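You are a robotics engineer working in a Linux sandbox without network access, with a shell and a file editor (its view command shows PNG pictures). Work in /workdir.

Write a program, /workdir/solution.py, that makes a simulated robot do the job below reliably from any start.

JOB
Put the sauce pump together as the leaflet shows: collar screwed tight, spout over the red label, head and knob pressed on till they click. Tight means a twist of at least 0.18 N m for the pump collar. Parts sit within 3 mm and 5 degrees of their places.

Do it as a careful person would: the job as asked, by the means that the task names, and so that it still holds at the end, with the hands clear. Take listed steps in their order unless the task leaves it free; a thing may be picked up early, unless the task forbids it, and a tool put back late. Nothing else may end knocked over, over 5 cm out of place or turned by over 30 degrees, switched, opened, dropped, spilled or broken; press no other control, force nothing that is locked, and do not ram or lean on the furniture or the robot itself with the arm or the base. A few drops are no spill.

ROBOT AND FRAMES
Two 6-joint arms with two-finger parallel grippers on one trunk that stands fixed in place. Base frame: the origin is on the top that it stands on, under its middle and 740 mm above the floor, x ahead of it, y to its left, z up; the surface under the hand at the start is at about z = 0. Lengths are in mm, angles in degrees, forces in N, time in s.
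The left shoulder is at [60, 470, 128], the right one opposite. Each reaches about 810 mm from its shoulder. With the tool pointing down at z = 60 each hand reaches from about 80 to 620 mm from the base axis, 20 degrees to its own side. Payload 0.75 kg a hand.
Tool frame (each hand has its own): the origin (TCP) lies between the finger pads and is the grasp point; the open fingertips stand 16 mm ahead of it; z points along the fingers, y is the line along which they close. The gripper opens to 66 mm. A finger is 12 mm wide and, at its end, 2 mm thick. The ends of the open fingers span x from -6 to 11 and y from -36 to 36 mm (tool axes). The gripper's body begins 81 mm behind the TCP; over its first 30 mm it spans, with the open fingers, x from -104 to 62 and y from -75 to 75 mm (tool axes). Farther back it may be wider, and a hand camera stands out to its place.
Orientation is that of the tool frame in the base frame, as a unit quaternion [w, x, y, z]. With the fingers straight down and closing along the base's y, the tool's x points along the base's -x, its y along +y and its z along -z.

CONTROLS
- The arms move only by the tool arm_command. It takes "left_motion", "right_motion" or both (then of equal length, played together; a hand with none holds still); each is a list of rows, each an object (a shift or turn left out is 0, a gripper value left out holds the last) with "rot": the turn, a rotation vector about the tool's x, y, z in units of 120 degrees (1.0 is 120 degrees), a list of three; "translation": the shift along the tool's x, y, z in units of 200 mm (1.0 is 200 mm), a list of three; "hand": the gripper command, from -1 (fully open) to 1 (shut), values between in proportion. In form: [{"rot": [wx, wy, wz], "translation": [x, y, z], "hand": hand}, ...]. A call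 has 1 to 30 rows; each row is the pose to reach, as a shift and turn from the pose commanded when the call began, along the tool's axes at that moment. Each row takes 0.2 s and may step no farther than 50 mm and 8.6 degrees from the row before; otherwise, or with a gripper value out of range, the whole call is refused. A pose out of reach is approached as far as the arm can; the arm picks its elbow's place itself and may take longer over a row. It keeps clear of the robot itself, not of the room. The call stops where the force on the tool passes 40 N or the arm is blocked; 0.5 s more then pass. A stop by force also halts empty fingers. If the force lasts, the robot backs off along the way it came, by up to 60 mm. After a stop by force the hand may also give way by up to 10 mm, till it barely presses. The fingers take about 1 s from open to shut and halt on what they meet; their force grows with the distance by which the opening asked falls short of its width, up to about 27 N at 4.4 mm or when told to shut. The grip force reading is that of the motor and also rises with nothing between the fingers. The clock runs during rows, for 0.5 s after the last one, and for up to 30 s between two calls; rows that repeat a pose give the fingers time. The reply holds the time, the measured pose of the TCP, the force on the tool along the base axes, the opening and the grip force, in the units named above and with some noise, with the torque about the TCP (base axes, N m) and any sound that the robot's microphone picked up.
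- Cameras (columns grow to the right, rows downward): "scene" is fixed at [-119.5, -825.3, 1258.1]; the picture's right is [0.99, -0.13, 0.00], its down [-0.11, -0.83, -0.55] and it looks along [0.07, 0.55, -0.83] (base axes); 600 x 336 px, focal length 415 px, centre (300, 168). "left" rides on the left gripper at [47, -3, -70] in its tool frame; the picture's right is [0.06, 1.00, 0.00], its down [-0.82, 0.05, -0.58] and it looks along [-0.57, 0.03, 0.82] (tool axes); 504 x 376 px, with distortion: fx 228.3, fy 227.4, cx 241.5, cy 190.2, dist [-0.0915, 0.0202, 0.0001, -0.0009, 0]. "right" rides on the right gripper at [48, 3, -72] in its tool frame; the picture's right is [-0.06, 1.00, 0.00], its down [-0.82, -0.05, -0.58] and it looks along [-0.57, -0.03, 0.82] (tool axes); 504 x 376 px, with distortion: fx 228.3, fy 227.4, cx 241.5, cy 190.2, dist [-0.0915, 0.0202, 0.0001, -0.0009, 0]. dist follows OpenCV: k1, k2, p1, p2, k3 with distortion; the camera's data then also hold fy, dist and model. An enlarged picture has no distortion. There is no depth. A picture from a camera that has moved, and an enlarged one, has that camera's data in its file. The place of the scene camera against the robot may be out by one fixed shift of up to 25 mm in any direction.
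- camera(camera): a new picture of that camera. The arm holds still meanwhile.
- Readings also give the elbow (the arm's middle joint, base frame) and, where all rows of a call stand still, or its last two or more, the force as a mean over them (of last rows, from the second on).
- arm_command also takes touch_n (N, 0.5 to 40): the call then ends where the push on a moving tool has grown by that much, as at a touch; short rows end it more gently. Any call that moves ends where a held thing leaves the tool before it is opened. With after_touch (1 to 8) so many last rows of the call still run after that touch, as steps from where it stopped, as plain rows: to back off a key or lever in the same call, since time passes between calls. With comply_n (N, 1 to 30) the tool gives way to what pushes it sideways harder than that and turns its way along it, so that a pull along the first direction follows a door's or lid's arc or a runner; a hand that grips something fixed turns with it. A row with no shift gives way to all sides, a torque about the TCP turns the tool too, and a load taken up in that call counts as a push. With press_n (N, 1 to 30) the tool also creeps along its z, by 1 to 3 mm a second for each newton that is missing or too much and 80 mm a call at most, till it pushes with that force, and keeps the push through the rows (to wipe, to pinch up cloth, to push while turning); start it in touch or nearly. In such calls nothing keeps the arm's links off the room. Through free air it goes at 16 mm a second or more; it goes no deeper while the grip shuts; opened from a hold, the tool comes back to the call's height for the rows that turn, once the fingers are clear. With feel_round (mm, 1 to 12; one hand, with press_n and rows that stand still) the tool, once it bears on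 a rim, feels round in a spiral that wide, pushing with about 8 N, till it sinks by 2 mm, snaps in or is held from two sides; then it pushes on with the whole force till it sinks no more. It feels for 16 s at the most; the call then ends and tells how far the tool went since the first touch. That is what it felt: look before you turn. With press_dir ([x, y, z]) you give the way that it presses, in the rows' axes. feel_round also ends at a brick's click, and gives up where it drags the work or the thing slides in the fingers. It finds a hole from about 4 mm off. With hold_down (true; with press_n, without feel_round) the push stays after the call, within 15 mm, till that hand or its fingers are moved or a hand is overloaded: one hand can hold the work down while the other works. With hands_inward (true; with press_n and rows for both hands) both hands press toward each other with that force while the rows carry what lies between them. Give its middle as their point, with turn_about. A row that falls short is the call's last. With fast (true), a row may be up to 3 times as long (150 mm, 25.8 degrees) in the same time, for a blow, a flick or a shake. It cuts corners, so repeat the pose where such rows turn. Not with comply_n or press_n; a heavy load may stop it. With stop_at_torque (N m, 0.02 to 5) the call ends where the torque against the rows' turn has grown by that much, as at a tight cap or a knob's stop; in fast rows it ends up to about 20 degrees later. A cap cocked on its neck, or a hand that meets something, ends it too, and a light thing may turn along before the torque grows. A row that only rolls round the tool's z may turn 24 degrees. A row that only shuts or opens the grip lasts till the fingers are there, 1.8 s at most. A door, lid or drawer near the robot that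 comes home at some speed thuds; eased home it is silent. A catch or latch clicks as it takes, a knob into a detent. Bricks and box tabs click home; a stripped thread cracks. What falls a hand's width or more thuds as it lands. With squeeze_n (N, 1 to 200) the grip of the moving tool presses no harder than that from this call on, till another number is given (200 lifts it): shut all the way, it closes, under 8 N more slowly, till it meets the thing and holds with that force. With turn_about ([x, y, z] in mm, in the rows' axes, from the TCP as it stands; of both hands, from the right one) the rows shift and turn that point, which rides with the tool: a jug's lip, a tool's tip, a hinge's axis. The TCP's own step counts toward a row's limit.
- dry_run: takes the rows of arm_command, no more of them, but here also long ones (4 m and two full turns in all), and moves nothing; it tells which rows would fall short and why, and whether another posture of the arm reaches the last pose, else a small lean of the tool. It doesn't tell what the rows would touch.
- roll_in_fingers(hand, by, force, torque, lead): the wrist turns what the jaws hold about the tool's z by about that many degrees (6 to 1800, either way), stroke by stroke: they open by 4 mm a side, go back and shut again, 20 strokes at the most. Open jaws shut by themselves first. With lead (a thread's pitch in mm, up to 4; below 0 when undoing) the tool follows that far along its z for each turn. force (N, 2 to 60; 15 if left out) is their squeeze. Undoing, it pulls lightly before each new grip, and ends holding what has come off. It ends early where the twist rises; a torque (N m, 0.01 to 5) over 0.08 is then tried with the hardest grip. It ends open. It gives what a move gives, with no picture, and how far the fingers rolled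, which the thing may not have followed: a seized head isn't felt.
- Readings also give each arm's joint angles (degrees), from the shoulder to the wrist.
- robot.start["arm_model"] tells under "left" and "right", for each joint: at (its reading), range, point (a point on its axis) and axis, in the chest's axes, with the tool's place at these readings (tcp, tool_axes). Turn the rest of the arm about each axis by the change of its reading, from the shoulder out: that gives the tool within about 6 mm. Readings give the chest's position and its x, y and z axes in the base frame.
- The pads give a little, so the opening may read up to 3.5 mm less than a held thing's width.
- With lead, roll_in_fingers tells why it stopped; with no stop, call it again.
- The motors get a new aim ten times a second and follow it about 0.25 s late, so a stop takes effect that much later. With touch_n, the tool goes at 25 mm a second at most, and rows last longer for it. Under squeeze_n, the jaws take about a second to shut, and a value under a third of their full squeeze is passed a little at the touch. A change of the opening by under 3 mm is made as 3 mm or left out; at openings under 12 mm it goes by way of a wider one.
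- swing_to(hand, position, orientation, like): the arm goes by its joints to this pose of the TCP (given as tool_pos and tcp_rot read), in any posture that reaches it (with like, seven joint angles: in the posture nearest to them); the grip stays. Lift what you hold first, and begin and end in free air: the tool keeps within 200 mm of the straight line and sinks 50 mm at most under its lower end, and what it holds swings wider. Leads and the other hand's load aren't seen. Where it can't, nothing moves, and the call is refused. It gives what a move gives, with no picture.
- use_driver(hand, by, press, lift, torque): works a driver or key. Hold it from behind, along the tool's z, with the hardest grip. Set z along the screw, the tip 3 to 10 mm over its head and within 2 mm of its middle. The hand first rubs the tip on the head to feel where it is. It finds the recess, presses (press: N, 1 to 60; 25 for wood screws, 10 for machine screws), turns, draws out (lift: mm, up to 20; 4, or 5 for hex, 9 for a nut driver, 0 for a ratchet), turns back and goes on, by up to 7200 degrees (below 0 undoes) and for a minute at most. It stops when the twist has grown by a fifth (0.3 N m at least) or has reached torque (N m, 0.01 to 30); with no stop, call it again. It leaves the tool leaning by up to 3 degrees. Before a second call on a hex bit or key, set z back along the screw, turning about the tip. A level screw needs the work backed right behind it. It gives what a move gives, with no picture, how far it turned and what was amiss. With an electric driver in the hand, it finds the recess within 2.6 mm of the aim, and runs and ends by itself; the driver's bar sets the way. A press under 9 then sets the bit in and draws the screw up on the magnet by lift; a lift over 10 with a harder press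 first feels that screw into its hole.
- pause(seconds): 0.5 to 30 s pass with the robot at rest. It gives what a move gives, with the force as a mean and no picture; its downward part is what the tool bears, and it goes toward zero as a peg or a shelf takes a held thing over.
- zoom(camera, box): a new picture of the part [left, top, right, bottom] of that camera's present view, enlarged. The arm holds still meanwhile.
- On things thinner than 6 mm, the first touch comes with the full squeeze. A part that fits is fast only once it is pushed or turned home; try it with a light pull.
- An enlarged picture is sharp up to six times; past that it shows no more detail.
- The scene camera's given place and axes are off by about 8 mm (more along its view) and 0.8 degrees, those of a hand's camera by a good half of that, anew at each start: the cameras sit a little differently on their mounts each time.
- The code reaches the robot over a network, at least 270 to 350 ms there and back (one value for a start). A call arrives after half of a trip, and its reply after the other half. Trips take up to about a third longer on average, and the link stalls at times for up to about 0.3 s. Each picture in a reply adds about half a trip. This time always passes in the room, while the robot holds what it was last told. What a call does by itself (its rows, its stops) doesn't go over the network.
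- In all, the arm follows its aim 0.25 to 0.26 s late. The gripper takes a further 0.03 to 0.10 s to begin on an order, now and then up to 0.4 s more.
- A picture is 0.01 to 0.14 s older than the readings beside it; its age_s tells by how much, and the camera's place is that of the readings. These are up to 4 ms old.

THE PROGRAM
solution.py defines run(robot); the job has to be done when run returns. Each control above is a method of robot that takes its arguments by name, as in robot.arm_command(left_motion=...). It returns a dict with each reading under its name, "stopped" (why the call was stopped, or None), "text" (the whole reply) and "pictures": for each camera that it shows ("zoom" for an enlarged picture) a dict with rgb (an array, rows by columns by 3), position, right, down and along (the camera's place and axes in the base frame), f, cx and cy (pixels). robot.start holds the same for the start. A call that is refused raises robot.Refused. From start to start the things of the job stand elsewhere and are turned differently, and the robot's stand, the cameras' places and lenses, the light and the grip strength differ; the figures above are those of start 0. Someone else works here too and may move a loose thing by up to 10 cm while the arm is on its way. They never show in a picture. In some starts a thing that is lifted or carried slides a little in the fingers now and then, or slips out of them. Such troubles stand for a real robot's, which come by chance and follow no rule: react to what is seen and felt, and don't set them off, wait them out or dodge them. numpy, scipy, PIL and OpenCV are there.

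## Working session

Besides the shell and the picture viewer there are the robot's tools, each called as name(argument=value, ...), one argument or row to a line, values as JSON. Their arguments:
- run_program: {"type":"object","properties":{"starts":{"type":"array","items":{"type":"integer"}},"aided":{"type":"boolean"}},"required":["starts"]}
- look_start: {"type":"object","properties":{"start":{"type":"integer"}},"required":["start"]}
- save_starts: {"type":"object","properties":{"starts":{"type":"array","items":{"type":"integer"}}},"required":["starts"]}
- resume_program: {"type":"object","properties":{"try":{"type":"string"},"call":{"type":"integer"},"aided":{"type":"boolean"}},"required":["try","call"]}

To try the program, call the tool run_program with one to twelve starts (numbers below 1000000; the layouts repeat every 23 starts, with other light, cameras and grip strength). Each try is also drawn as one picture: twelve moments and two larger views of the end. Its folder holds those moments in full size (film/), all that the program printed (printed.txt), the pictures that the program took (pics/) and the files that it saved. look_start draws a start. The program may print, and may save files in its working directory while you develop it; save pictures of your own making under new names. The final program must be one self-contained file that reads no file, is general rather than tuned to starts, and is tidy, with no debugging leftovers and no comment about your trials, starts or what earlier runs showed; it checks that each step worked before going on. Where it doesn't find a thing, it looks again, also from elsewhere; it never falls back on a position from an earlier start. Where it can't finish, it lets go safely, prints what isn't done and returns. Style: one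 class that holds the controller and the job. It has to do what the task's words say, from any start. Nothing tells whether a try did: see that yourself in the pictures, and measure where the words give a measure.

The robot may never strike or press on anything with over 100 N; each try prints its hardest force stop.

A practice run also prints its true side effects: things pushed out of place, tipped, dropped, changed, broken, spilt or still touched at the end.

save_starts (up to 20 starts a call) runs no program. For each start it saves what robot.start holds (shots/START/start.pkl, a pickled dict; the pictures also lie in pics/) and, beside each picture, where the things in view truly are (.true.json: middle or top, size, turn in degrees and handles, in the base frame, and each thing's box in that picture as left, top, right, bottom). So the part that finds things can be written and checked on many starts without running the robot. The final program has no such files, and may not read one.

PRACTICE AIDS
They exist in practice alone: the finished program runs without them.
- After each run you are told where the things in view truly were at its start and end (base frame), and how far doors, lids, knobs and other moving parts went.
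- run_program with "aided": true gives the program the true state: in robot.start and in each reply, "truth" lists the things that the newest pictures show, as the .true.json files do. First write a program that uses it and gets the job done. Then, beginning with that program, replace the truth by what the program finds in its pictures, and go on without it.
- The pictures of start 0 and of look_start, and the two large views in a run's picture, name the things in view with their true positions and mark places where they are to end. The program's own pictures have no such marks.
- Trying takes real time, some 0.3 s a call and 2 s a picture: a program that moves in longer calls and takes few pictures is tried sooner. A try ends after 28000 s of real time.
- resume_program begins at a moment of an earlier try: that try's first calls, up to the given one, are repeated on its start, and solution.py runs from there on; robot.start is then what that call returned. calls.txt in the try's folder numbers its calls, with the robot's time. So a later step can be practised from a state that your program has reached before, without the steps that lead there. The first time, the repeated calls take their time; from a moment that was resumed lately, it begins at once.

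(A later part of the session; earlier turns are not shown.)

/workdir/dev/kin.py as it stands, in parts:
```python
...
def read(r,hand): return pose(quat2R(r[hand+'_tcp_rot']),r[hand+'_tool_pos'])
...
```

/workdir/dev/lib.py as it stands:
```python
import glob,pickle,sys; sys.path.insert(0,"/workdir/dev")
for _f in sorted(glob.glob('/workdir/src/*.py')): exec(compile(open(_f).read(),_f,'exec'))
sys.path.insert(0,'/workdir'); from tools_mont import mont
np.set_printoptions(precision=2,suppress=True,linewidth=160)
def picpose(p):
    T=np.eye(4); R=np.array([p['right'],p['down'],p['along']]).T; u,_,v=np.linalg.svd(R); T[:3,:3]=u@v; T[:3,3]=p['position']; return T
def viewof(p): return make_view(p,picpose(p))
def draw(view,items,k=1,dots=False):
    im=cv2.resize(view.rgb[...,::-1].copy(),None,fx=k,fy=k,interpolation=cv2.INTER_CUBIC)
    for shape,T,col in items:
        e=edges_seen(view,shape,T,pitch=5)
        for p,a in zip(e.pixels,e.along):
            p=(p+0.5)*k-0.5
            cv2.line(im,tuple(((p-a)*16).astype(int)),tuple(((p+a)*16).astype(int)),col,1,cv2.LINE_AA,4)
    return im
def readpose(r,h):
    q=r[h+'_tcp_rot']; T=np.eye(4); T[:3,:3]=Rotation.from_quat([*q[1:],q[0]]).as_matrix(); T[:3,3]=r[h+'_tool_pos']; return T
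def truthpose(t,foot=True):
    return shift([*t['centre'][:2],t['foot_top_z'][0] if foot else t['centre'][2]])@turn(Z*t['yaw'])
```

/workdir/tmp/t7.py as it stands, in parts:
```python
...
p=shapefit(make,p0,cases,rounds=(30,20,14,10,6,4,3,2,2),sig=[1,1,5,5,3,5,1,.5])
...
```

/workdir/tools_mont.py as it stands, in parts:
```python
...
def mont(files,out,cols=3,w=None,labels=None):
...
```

View /workdir/tmp/m1.png

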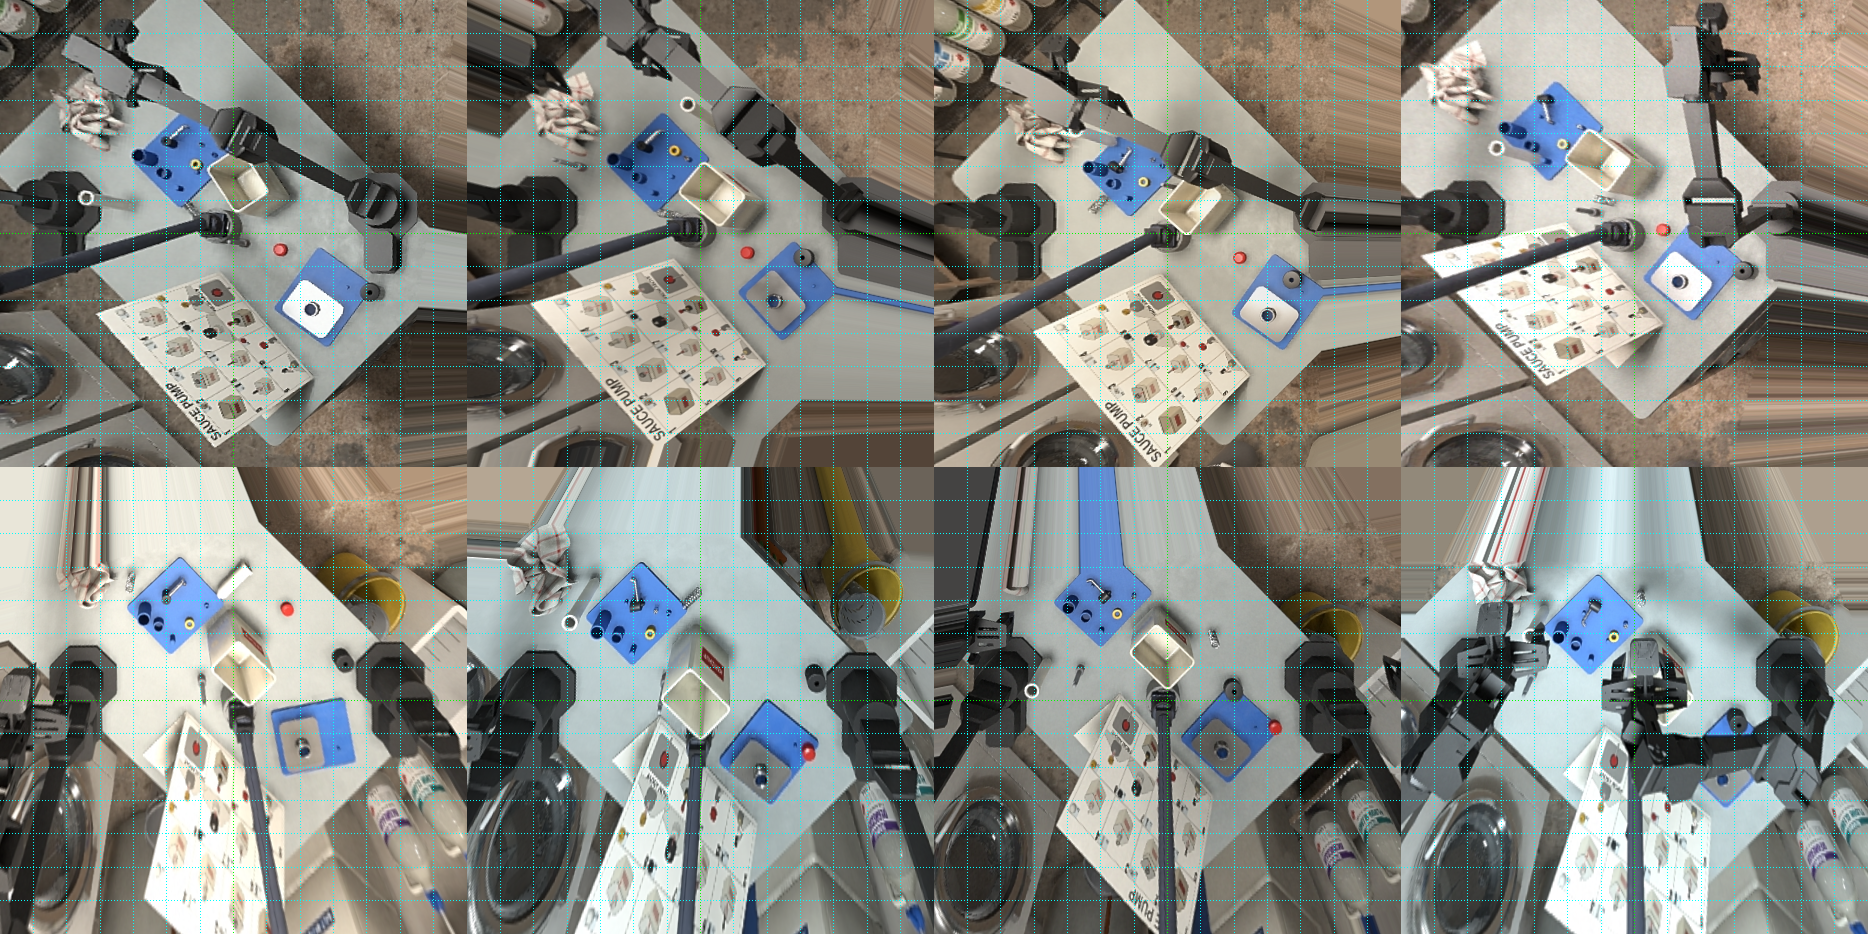

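```bash
cd /workdir; cat > tmp/t9.py <<'E'
exec(open('/workdir/dev/lib.py').read())
for run in ('008_start3','007_start13'):
    S=pickle.load(open(f'runs/{run}/shots.pkl','rb'))
    print([(s['tag'][:12],s['cam'][0]) for s in S])
    for s in S[:5]: p=s['pic']; print(s['tag'],p['rgb'].shape,{k:np.round(v,3).tolist() for k,v in p.items() if k not in('rgb','model')})
E
python3 tmp/t9.py; cat tmp/t6.py | head -60
```

```text
[('sauce crock', 's'), ('crock lid', 's'), ('pump cylinde', 's'), ('valve ball', 's'), ('pump spring', 's'), ('pump piston', 's'), ('portion ring', 's'), ('pump collar', 's'), ('spout head', 's'), ('pump knob', 's'), ('blue peg boa', 's'), ('cal', 'l'), ('cal', 'l'), ('cal', 'l'), ('cal', 'l'), ('cal', 'l'), ('cal', 'l'), ('cal', 'l'), ('cal', 'l'), ('cal', 'l'), ('cal', 'l'), ('cal', 'l'), ('cal', 'l'), ('cal', 'l'), ('cal', 'l'), ('cal', 'l'), ('cal', 'l'), ('cal', 'l'), ('cal', 'l'), ('cal', 'l'), ('cal', 'l'), ('cal', 'l'), ('cal', 'l'), ('cal', 'l'), ('cal', 'l'), ('cal', 'l'), ('cal', 'l'), ('cal', 'l'), ('cal', 'l'), ('cal', 'l'), ('cal', 'l'), ('cal', 'l'), ('cal', 'l'), ('cal', 'l'), ('cal', 'l'), ('cal', 'l'), ('cal', 'l'), ('cal', 'l'), ('cal', 'l'), ('cal', 'l'), ('cal', 'l'), ('cal', 'r'), ('cal', 'r'), ('cal', 'r'), ('cal', 'r'), ('cal', 'r'), ('cal', 'r'), ('cal', 'r'), ('cal', 'r'), ('cal', 'r'), ('cal', 'r'), ('cal', 'r'), ('cal', 'r'), ('cal', 'r'), ('cal', 'r'), ('cal', 'r'), ('cal', 'r'), ('cal', 'r'), ('cal', 'r'), ('cal', 'r'), ('cal', 'r')]
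sauce crock (336, 600, 3) {'position': [-78.7, -643.6, 958.3], 'right': [0.954, -0.298, 0.0], 'down': [-0.251, -0.802, -0.541], 'along': [0.161, 0.517, -0.841], 'f': 1821.6, 'cx': 300.0, 'cy': 140.0, 'age_s': 0.078}
crock lid (336, 600, 3) {'position': [-78.7, -643.6, 958.3], 'right': [0.954, -0.298, 0.0], 'down': [-0.251, -0.802, -0.541], 'along': [0.161, 0.517, -0.841], 'f': 1639.2, 'cx': 708.3, 'cy': -185.0, 'age_s': 0.076}
pump cylinder (336, 600, 3) {'position': [-78.7, -643.6, 958.3], 'right': [0.954, -0.298, 0.0], 'down': [-0.251, -0.802, -0.541], 'along': [0.161, 0.517, -0.841], 'f': 2263.7, 'cx': -111.9, 'cy': 351.0, 'age_s': 0.074}
valve ball (336, 600, 3) {'position': [-78.7, -643.6, 958.3], 'right': [0.954, -0.298, 0.0], 'down': [-0.251, -0.802, -0.541], 'along': [0.161, 0.517, -0.841], 'f': 2631.5, 'cx': 125.4, 'cy': 398.4, 'age_s': 0.092}
pump spring (336, 600, 3) {'position': [-78.7, -643.6, 958.3], 'right': [0.954, -0.298, 0.0], 'down': [-0.251, -0.802, -0.541], 'along': [0.161, 0.517, -0.841], 'f': 2631.5, 'cx': 511.2, 'cy': 397.8, 'age_s': 0.126}
[('spout head', 'l'), ('spout head', 'l'), ('spout head', 'l'), ('spout head', 'l'), ('portion ring', 'l'), ('portion ring', 'l'), ('pump spring', 'l'), ('pump spring', 'l'), ('pump piston', 'l'), ('pump piston', 'l'), ('pump cylinde', 'l'), ('pump cylinde', 'l'), ('crock lid', 'r'), ('crock lid', 'r'), ('crock lid', 'r'), ('crock lid', 'r'), ('sauce crock', 'r'), ('sauce crock', 'r')]
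spout head (376, 504, 3) {'position': [280.5, 245.4, 145.6], 'right': [0.657, 0.754, -0.001], 'down': [0.621, -0.541, 0.567], 'along': [0.427, -0.373, -0.824], 'f': 228.3, 'cx': 241.5, 'cy': 190.2, 'fy': 227.4, 'dist': [-0.092, 0.02, 0.0, -0.001, 0.0], 'age_s': 0.033}
spout head (376, 504, 3) {'position': [280.5, 245.4, 145.6], 'right': [0.657, 0.754, -0.001], 'down': [0.621, -0.541, 0.567], 'along': [0.427, -0.373, -0.824], 'f': 510.9, 'cx': 254.5, 'cy': 188.5, 'age_s': 0.028}
spout head (376, 504, 3) {'position': [326.3, 201.9, 168.6], 'right': [0.663, 0.748, 0.029], 'down': [0.735, -0.657, 0.168], 'along': [0.145, -0.09, -0.985], 'f': 228.3, 'cx': 241.5, 'cy': 190.2, 'fy': 227.4, 'dist': [-0.092, 0.02, 0.0, -0.001, 0.0], 'age_s': 0.022}
spout head (376, 504, 3) {'position': [326.3, 201.9, 168.6], 'right': [0.663, 0.748, 0.029], 'down': [0.735, -0.657, 0.168], 'along': [0.144, -0.09, -0.985], 'f': 502.9, 'cx': 260.0, 'cy': 191.9, 'age_s': 0.029}
portion ring (376, 504, 3) {'position': [190.4, 218.1, 134.8], 'right': [0.85, 0.527, 0.002], 'down': [0.432, -0.699, 0.569], 'along': [0.302, -0.483, -0.822], 'f': 228.3, 'cx': 241.5, 'cy': 190.2, 'fy': 227.4, 'dist': [-0.092, 0.02, 0.0, -0.001, 0.0], 'age_s': 0.024}
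exec(open('/workdir/dev/lib.py').read())
from scipy.optimize import least_squares
ims=[]
for run in ['009_start13','009_start3']:
    S=pickle.load(open(f'runs/{run}/shots.pkl','rb'))
    for h in ['left','right']:
        obs={-1:[],1:[]}
        for s in [s for s in S if s['tag']=='fingerzoom' and s['cam']==h][:3]:
            v=viewof(s['pic']); v.pose=inv(readpose(s['r'],h))@v.pose; gap=s['r'][h+'_finger_gap']
            g=cv2.resize(cv2.GaussianBlur(v.rgb.max(2),(0,0),.6),None,fx=4,fy=4,interpolation=cv2.INTER_CUBIC)
            m=cv2.morphologyEx((g<72).astype(np.uint8),cv2.MORPH_OPEN,np.ones((5,5),np.uint8))
            cs=sorted(cv2.findContours(m,cv2.RETR_EXTERNAL,cv2.CHAIN_APPROX_NONE)[0],key=cv2.contourArea)[-2:]
            im=v.rgb[...,::-1].copy()
            for c in cs:
                P=(cv2.approxPolyDP(c,5,True)[:,0]+.5)/4-.5; side=1 if P[:,0].mean()>250 else -1
                top=P[:,1].min(); near=P[(P[:,1]<top+60)&(abs(P[:,0]-P[P[:,1].argmin(),0])<30)]
                A=near[near[:,1]<top+8]; A=A[np.argmin(A[:,0]*side)]; B=near[near[:,1]>top+30]
                if len(B)==0: continue
                B=B[np.argmin(B[:,0]*side)]
                obs[side].append((v,gap,A,B))
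                for p in (A,B): cv2.circle(im,tuple(p.round().astype(int)),2,(0,0,255),-1)
            ims.append(im)
        print(run,h,'cam',v.pose[:3,3])
        for side in(-1,1):
            for k in(2,3):
                f=lambda p:np.concatenate([project(o[0],p+Y*side*o[1]/2)-o[k] for o in obs[side]])
                r=least_squares(f,np.array([0,0,16.])); print('  ',side,'AB'[k-2],len(obs[side]),r.x,np.abs(r.fun).max().round(1))
```

```bash
cd /workdir; cat > tmp/t9.py <<'E'
exec(open('/workdir/dev/lib.py').read())
S=pickle.load(open(f'runs/007_start13/shots.pkl','rb'))
mont([s['pic']['rgb'][...,::-1] for s in S if 'dist' not in s['pic']],'tmp/m1.png',3)
E
python3 tmp/t9.py
```

```text
(no output)
```

View /workdir/tmp/m1.png

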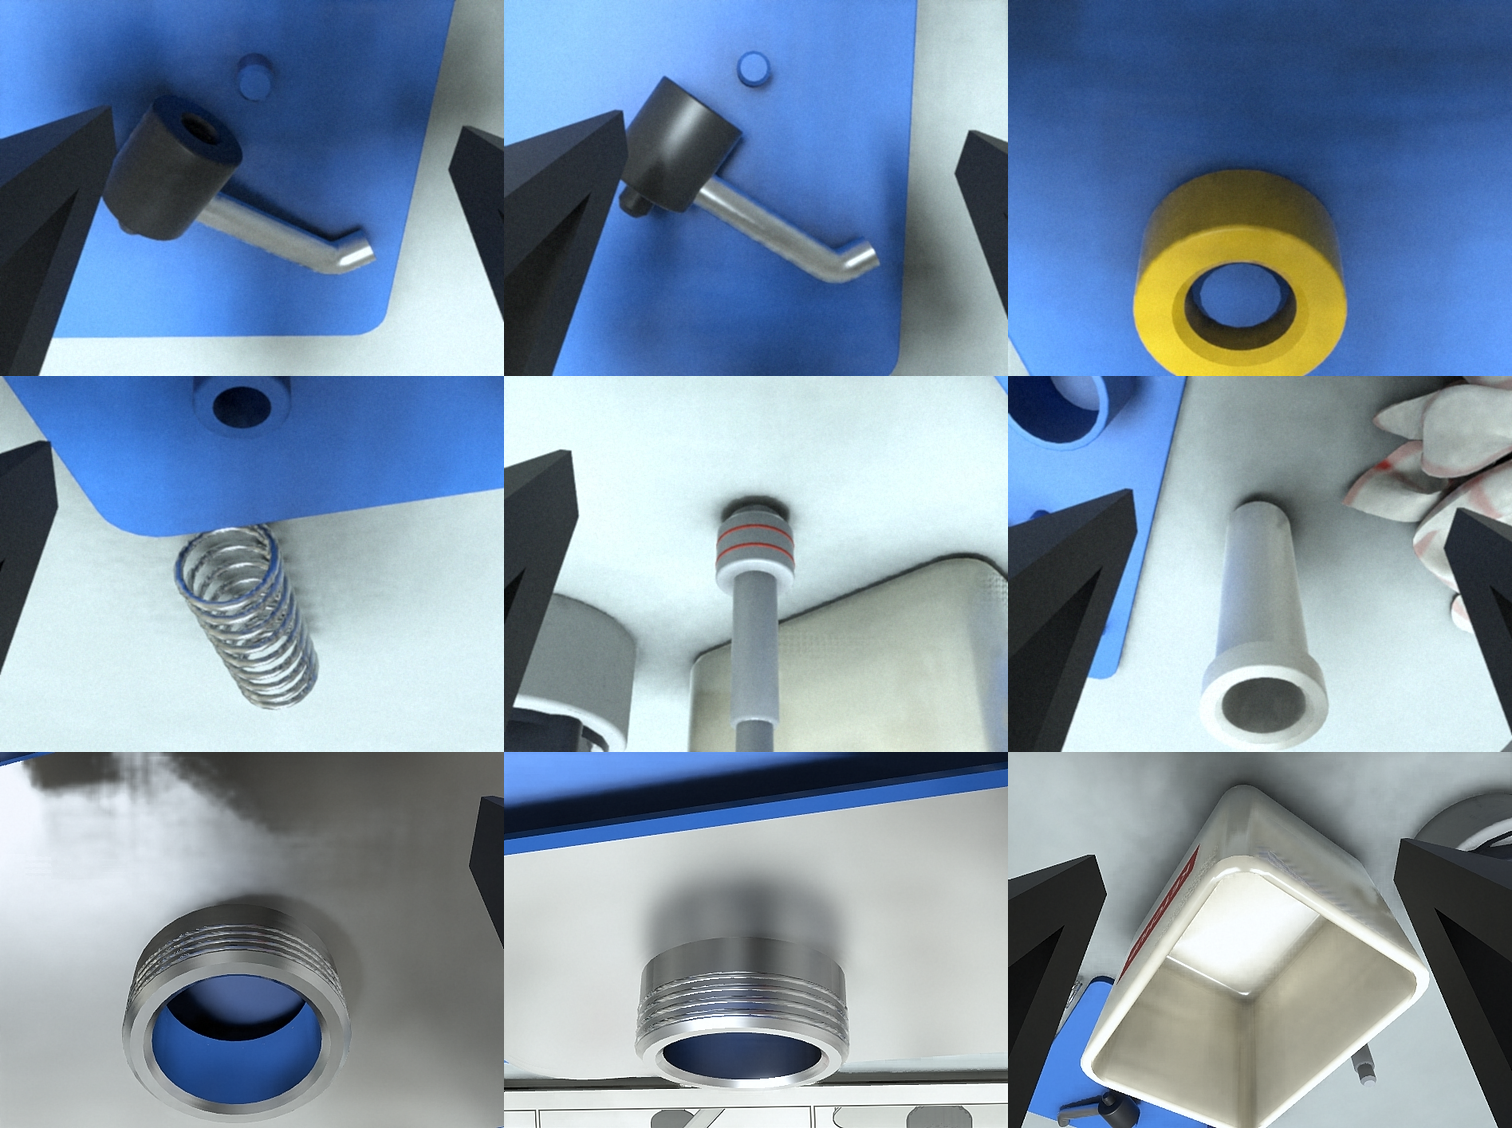

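```bash
cd /workdir; cat > tmp/t9.py <<'E'
exec(open('/workdir/dev/lib.py').read())
for s in range(0,40,2):
    st=pickle.load(open(f'shots/{s}/start.pkl','rb')); p=st['pictures']['scene']
    print(s,*[np.round(st[k]).astype(int).tolist() for k in('left_tool_pos','right_tool_pos','right_joint angles')],np.round(p['position']).astype(int).tolist(),round(p['f']),np.round(np.add(st['arm_model']['right']['point'][1],st['chest position']),1))
E
python3 tmp/t9.py; grep -n "spread_of(5" -B8 -A8 tmp/t7.py | head -50
```

```text
0 [401, 398, 252] [287, -24, 250] [63, 38, 0, 28, 0, 115, 63] [-120, -825, 1258] 415 [  59.9 -470.   128. ]
2 [277, 389, 334] [300, -470, 324] [0, -19, 0, 91, 0, 109, 0] [799, -141, 905] 453 [  60.  -470.   127.9]
4 [366, 421, 252] [300, -470, 324] [0, -19, 0, 91, 0, 109, 0] [1006, -107, 660] 433 [  59.9 -469.9  127.9]
6 [308, 324, 290] [396, -469, 282] [0, -3, 0, 83, 0, 101, 0] [858, -41, 840] 462 [  60.1 -470.1  127.9]
8 [251, 377, 312] [300, -470, 324] [0, -19, 0, 91, 0, 109, 0] [-80, -849, 1208] 462 [  59.9 -470.   128. ]
10 [286, 385, 320] [300, -470, 324] [0, -19, 0, 91, 0, 109, 0] [932, 161, 649] 442 [  60. -470.  128.]
12 [356, 455, 278] [300, -470, 324] [0, -19, 0, 91, 0, 109, 0] [910, 189, 846] 462 [  60.  -470.2  128.2]
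14 [262, 327, 368] [300, -470, 324] [0, -19, 0, 91, 0, 109, 0] [1031, 15, 1211] 462 [  60.  -470.   128.1]
16 [294, 389, 302] [300, -470, 324] [0, -19, 0, 91, 0, 109, 0] [709, 183, 912] 428 [  60.  -469.9  128.1]
18 [367, 473, 298] [300, -470, 325] [0, -19, 0, 91, 0, 109, 0] [1237, 73, 1035] 462 [  59.9 -470.   128.1]
20 [282, 310, 331] [300, -469, 324] [0, -19, 0, 91, 0, 109, 0] [895, 83, 918] 392 [  60.  -470.   128.1]
22 [346, 236, 250] [288, -16, 249] [63, 43, 0, 19, 0, 120, 63] [733, 6, 827] 425 [  60.  -470.3  128.2]
24 [251, 336, 380] [300, -470, 324] [0, -19, 0, 91, 0, 109, 0] [793, 8, 959] 390 [  59.9 -470.1  128.1]
26 [327, 134, 250] [324, -139, 250] [52, 14, 0, 67, 0, 100, 51] [-285, -649, 862] 395 [  60.1 -470.1  128. ]
28 [272, 373, 343] [300, -470, 324] [0, -19, 0, 91, 0, 109, 0] [881, 62, 790] 447 [  59.9 -469.9  128. ]
30 [398, 421, 252] [300, -470, 324] [0, -19, 0, 91, 0, 109, 0] [884, 161, 904] 462 [  60.2 -470.   128. ]
32 [260, 380, 309] [301, -470, 325] [0, -19, 0, 91, 0, 109, 0] [982, 237, 628] 437 [  60.  -470.   128.1]
34 [318, 388, 346] [301, -470, 324] [0, -19, 0, 91, 0, 109, 0] [798, 24, 947] 434 [  60.1 -470.   127.9]
36 [257, 331, 357] [300, -470, 325] [0, -19, 0, 91, 0, 109, 0] [887, -122, 873] 462 [  60.  -469.9  127.9]
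38 [252, 335, 371] [301, -470, 325] [0, -19, 0, 91, 0, 109, 0] [759, 116, 867] 424 [  59.9 -470.1  127.8]
19-    print(gap_between(np.eye(4),c['pose']))
20-    ims+=[draw(v,[(make(p,g),c['pose'],(0,255,0))]) for v,g in c['views'][::2]]
21-mont(ims,'tmp/m1.png',4)
22-G=[]
23-for k in range(40):
24-    d=pickle.load(open(f'shots/{k}/start.pkl','rb'))
25-    for h in ['left','right']:
26-        v=viewof(d['pictures'][h]); v.pose=inv(readpose(d,h))@v.pose
27:        f=fit_pose(v,make(p,66),np.eye(4),spread_of(5,.5)); G.append([*gap_between(np.eye(4),f.pose),f.seen])
28-G=np.array(G); print(np.sort(G[:,6])); print(np.median(G,0),G.mean(0),G.std(0))
```

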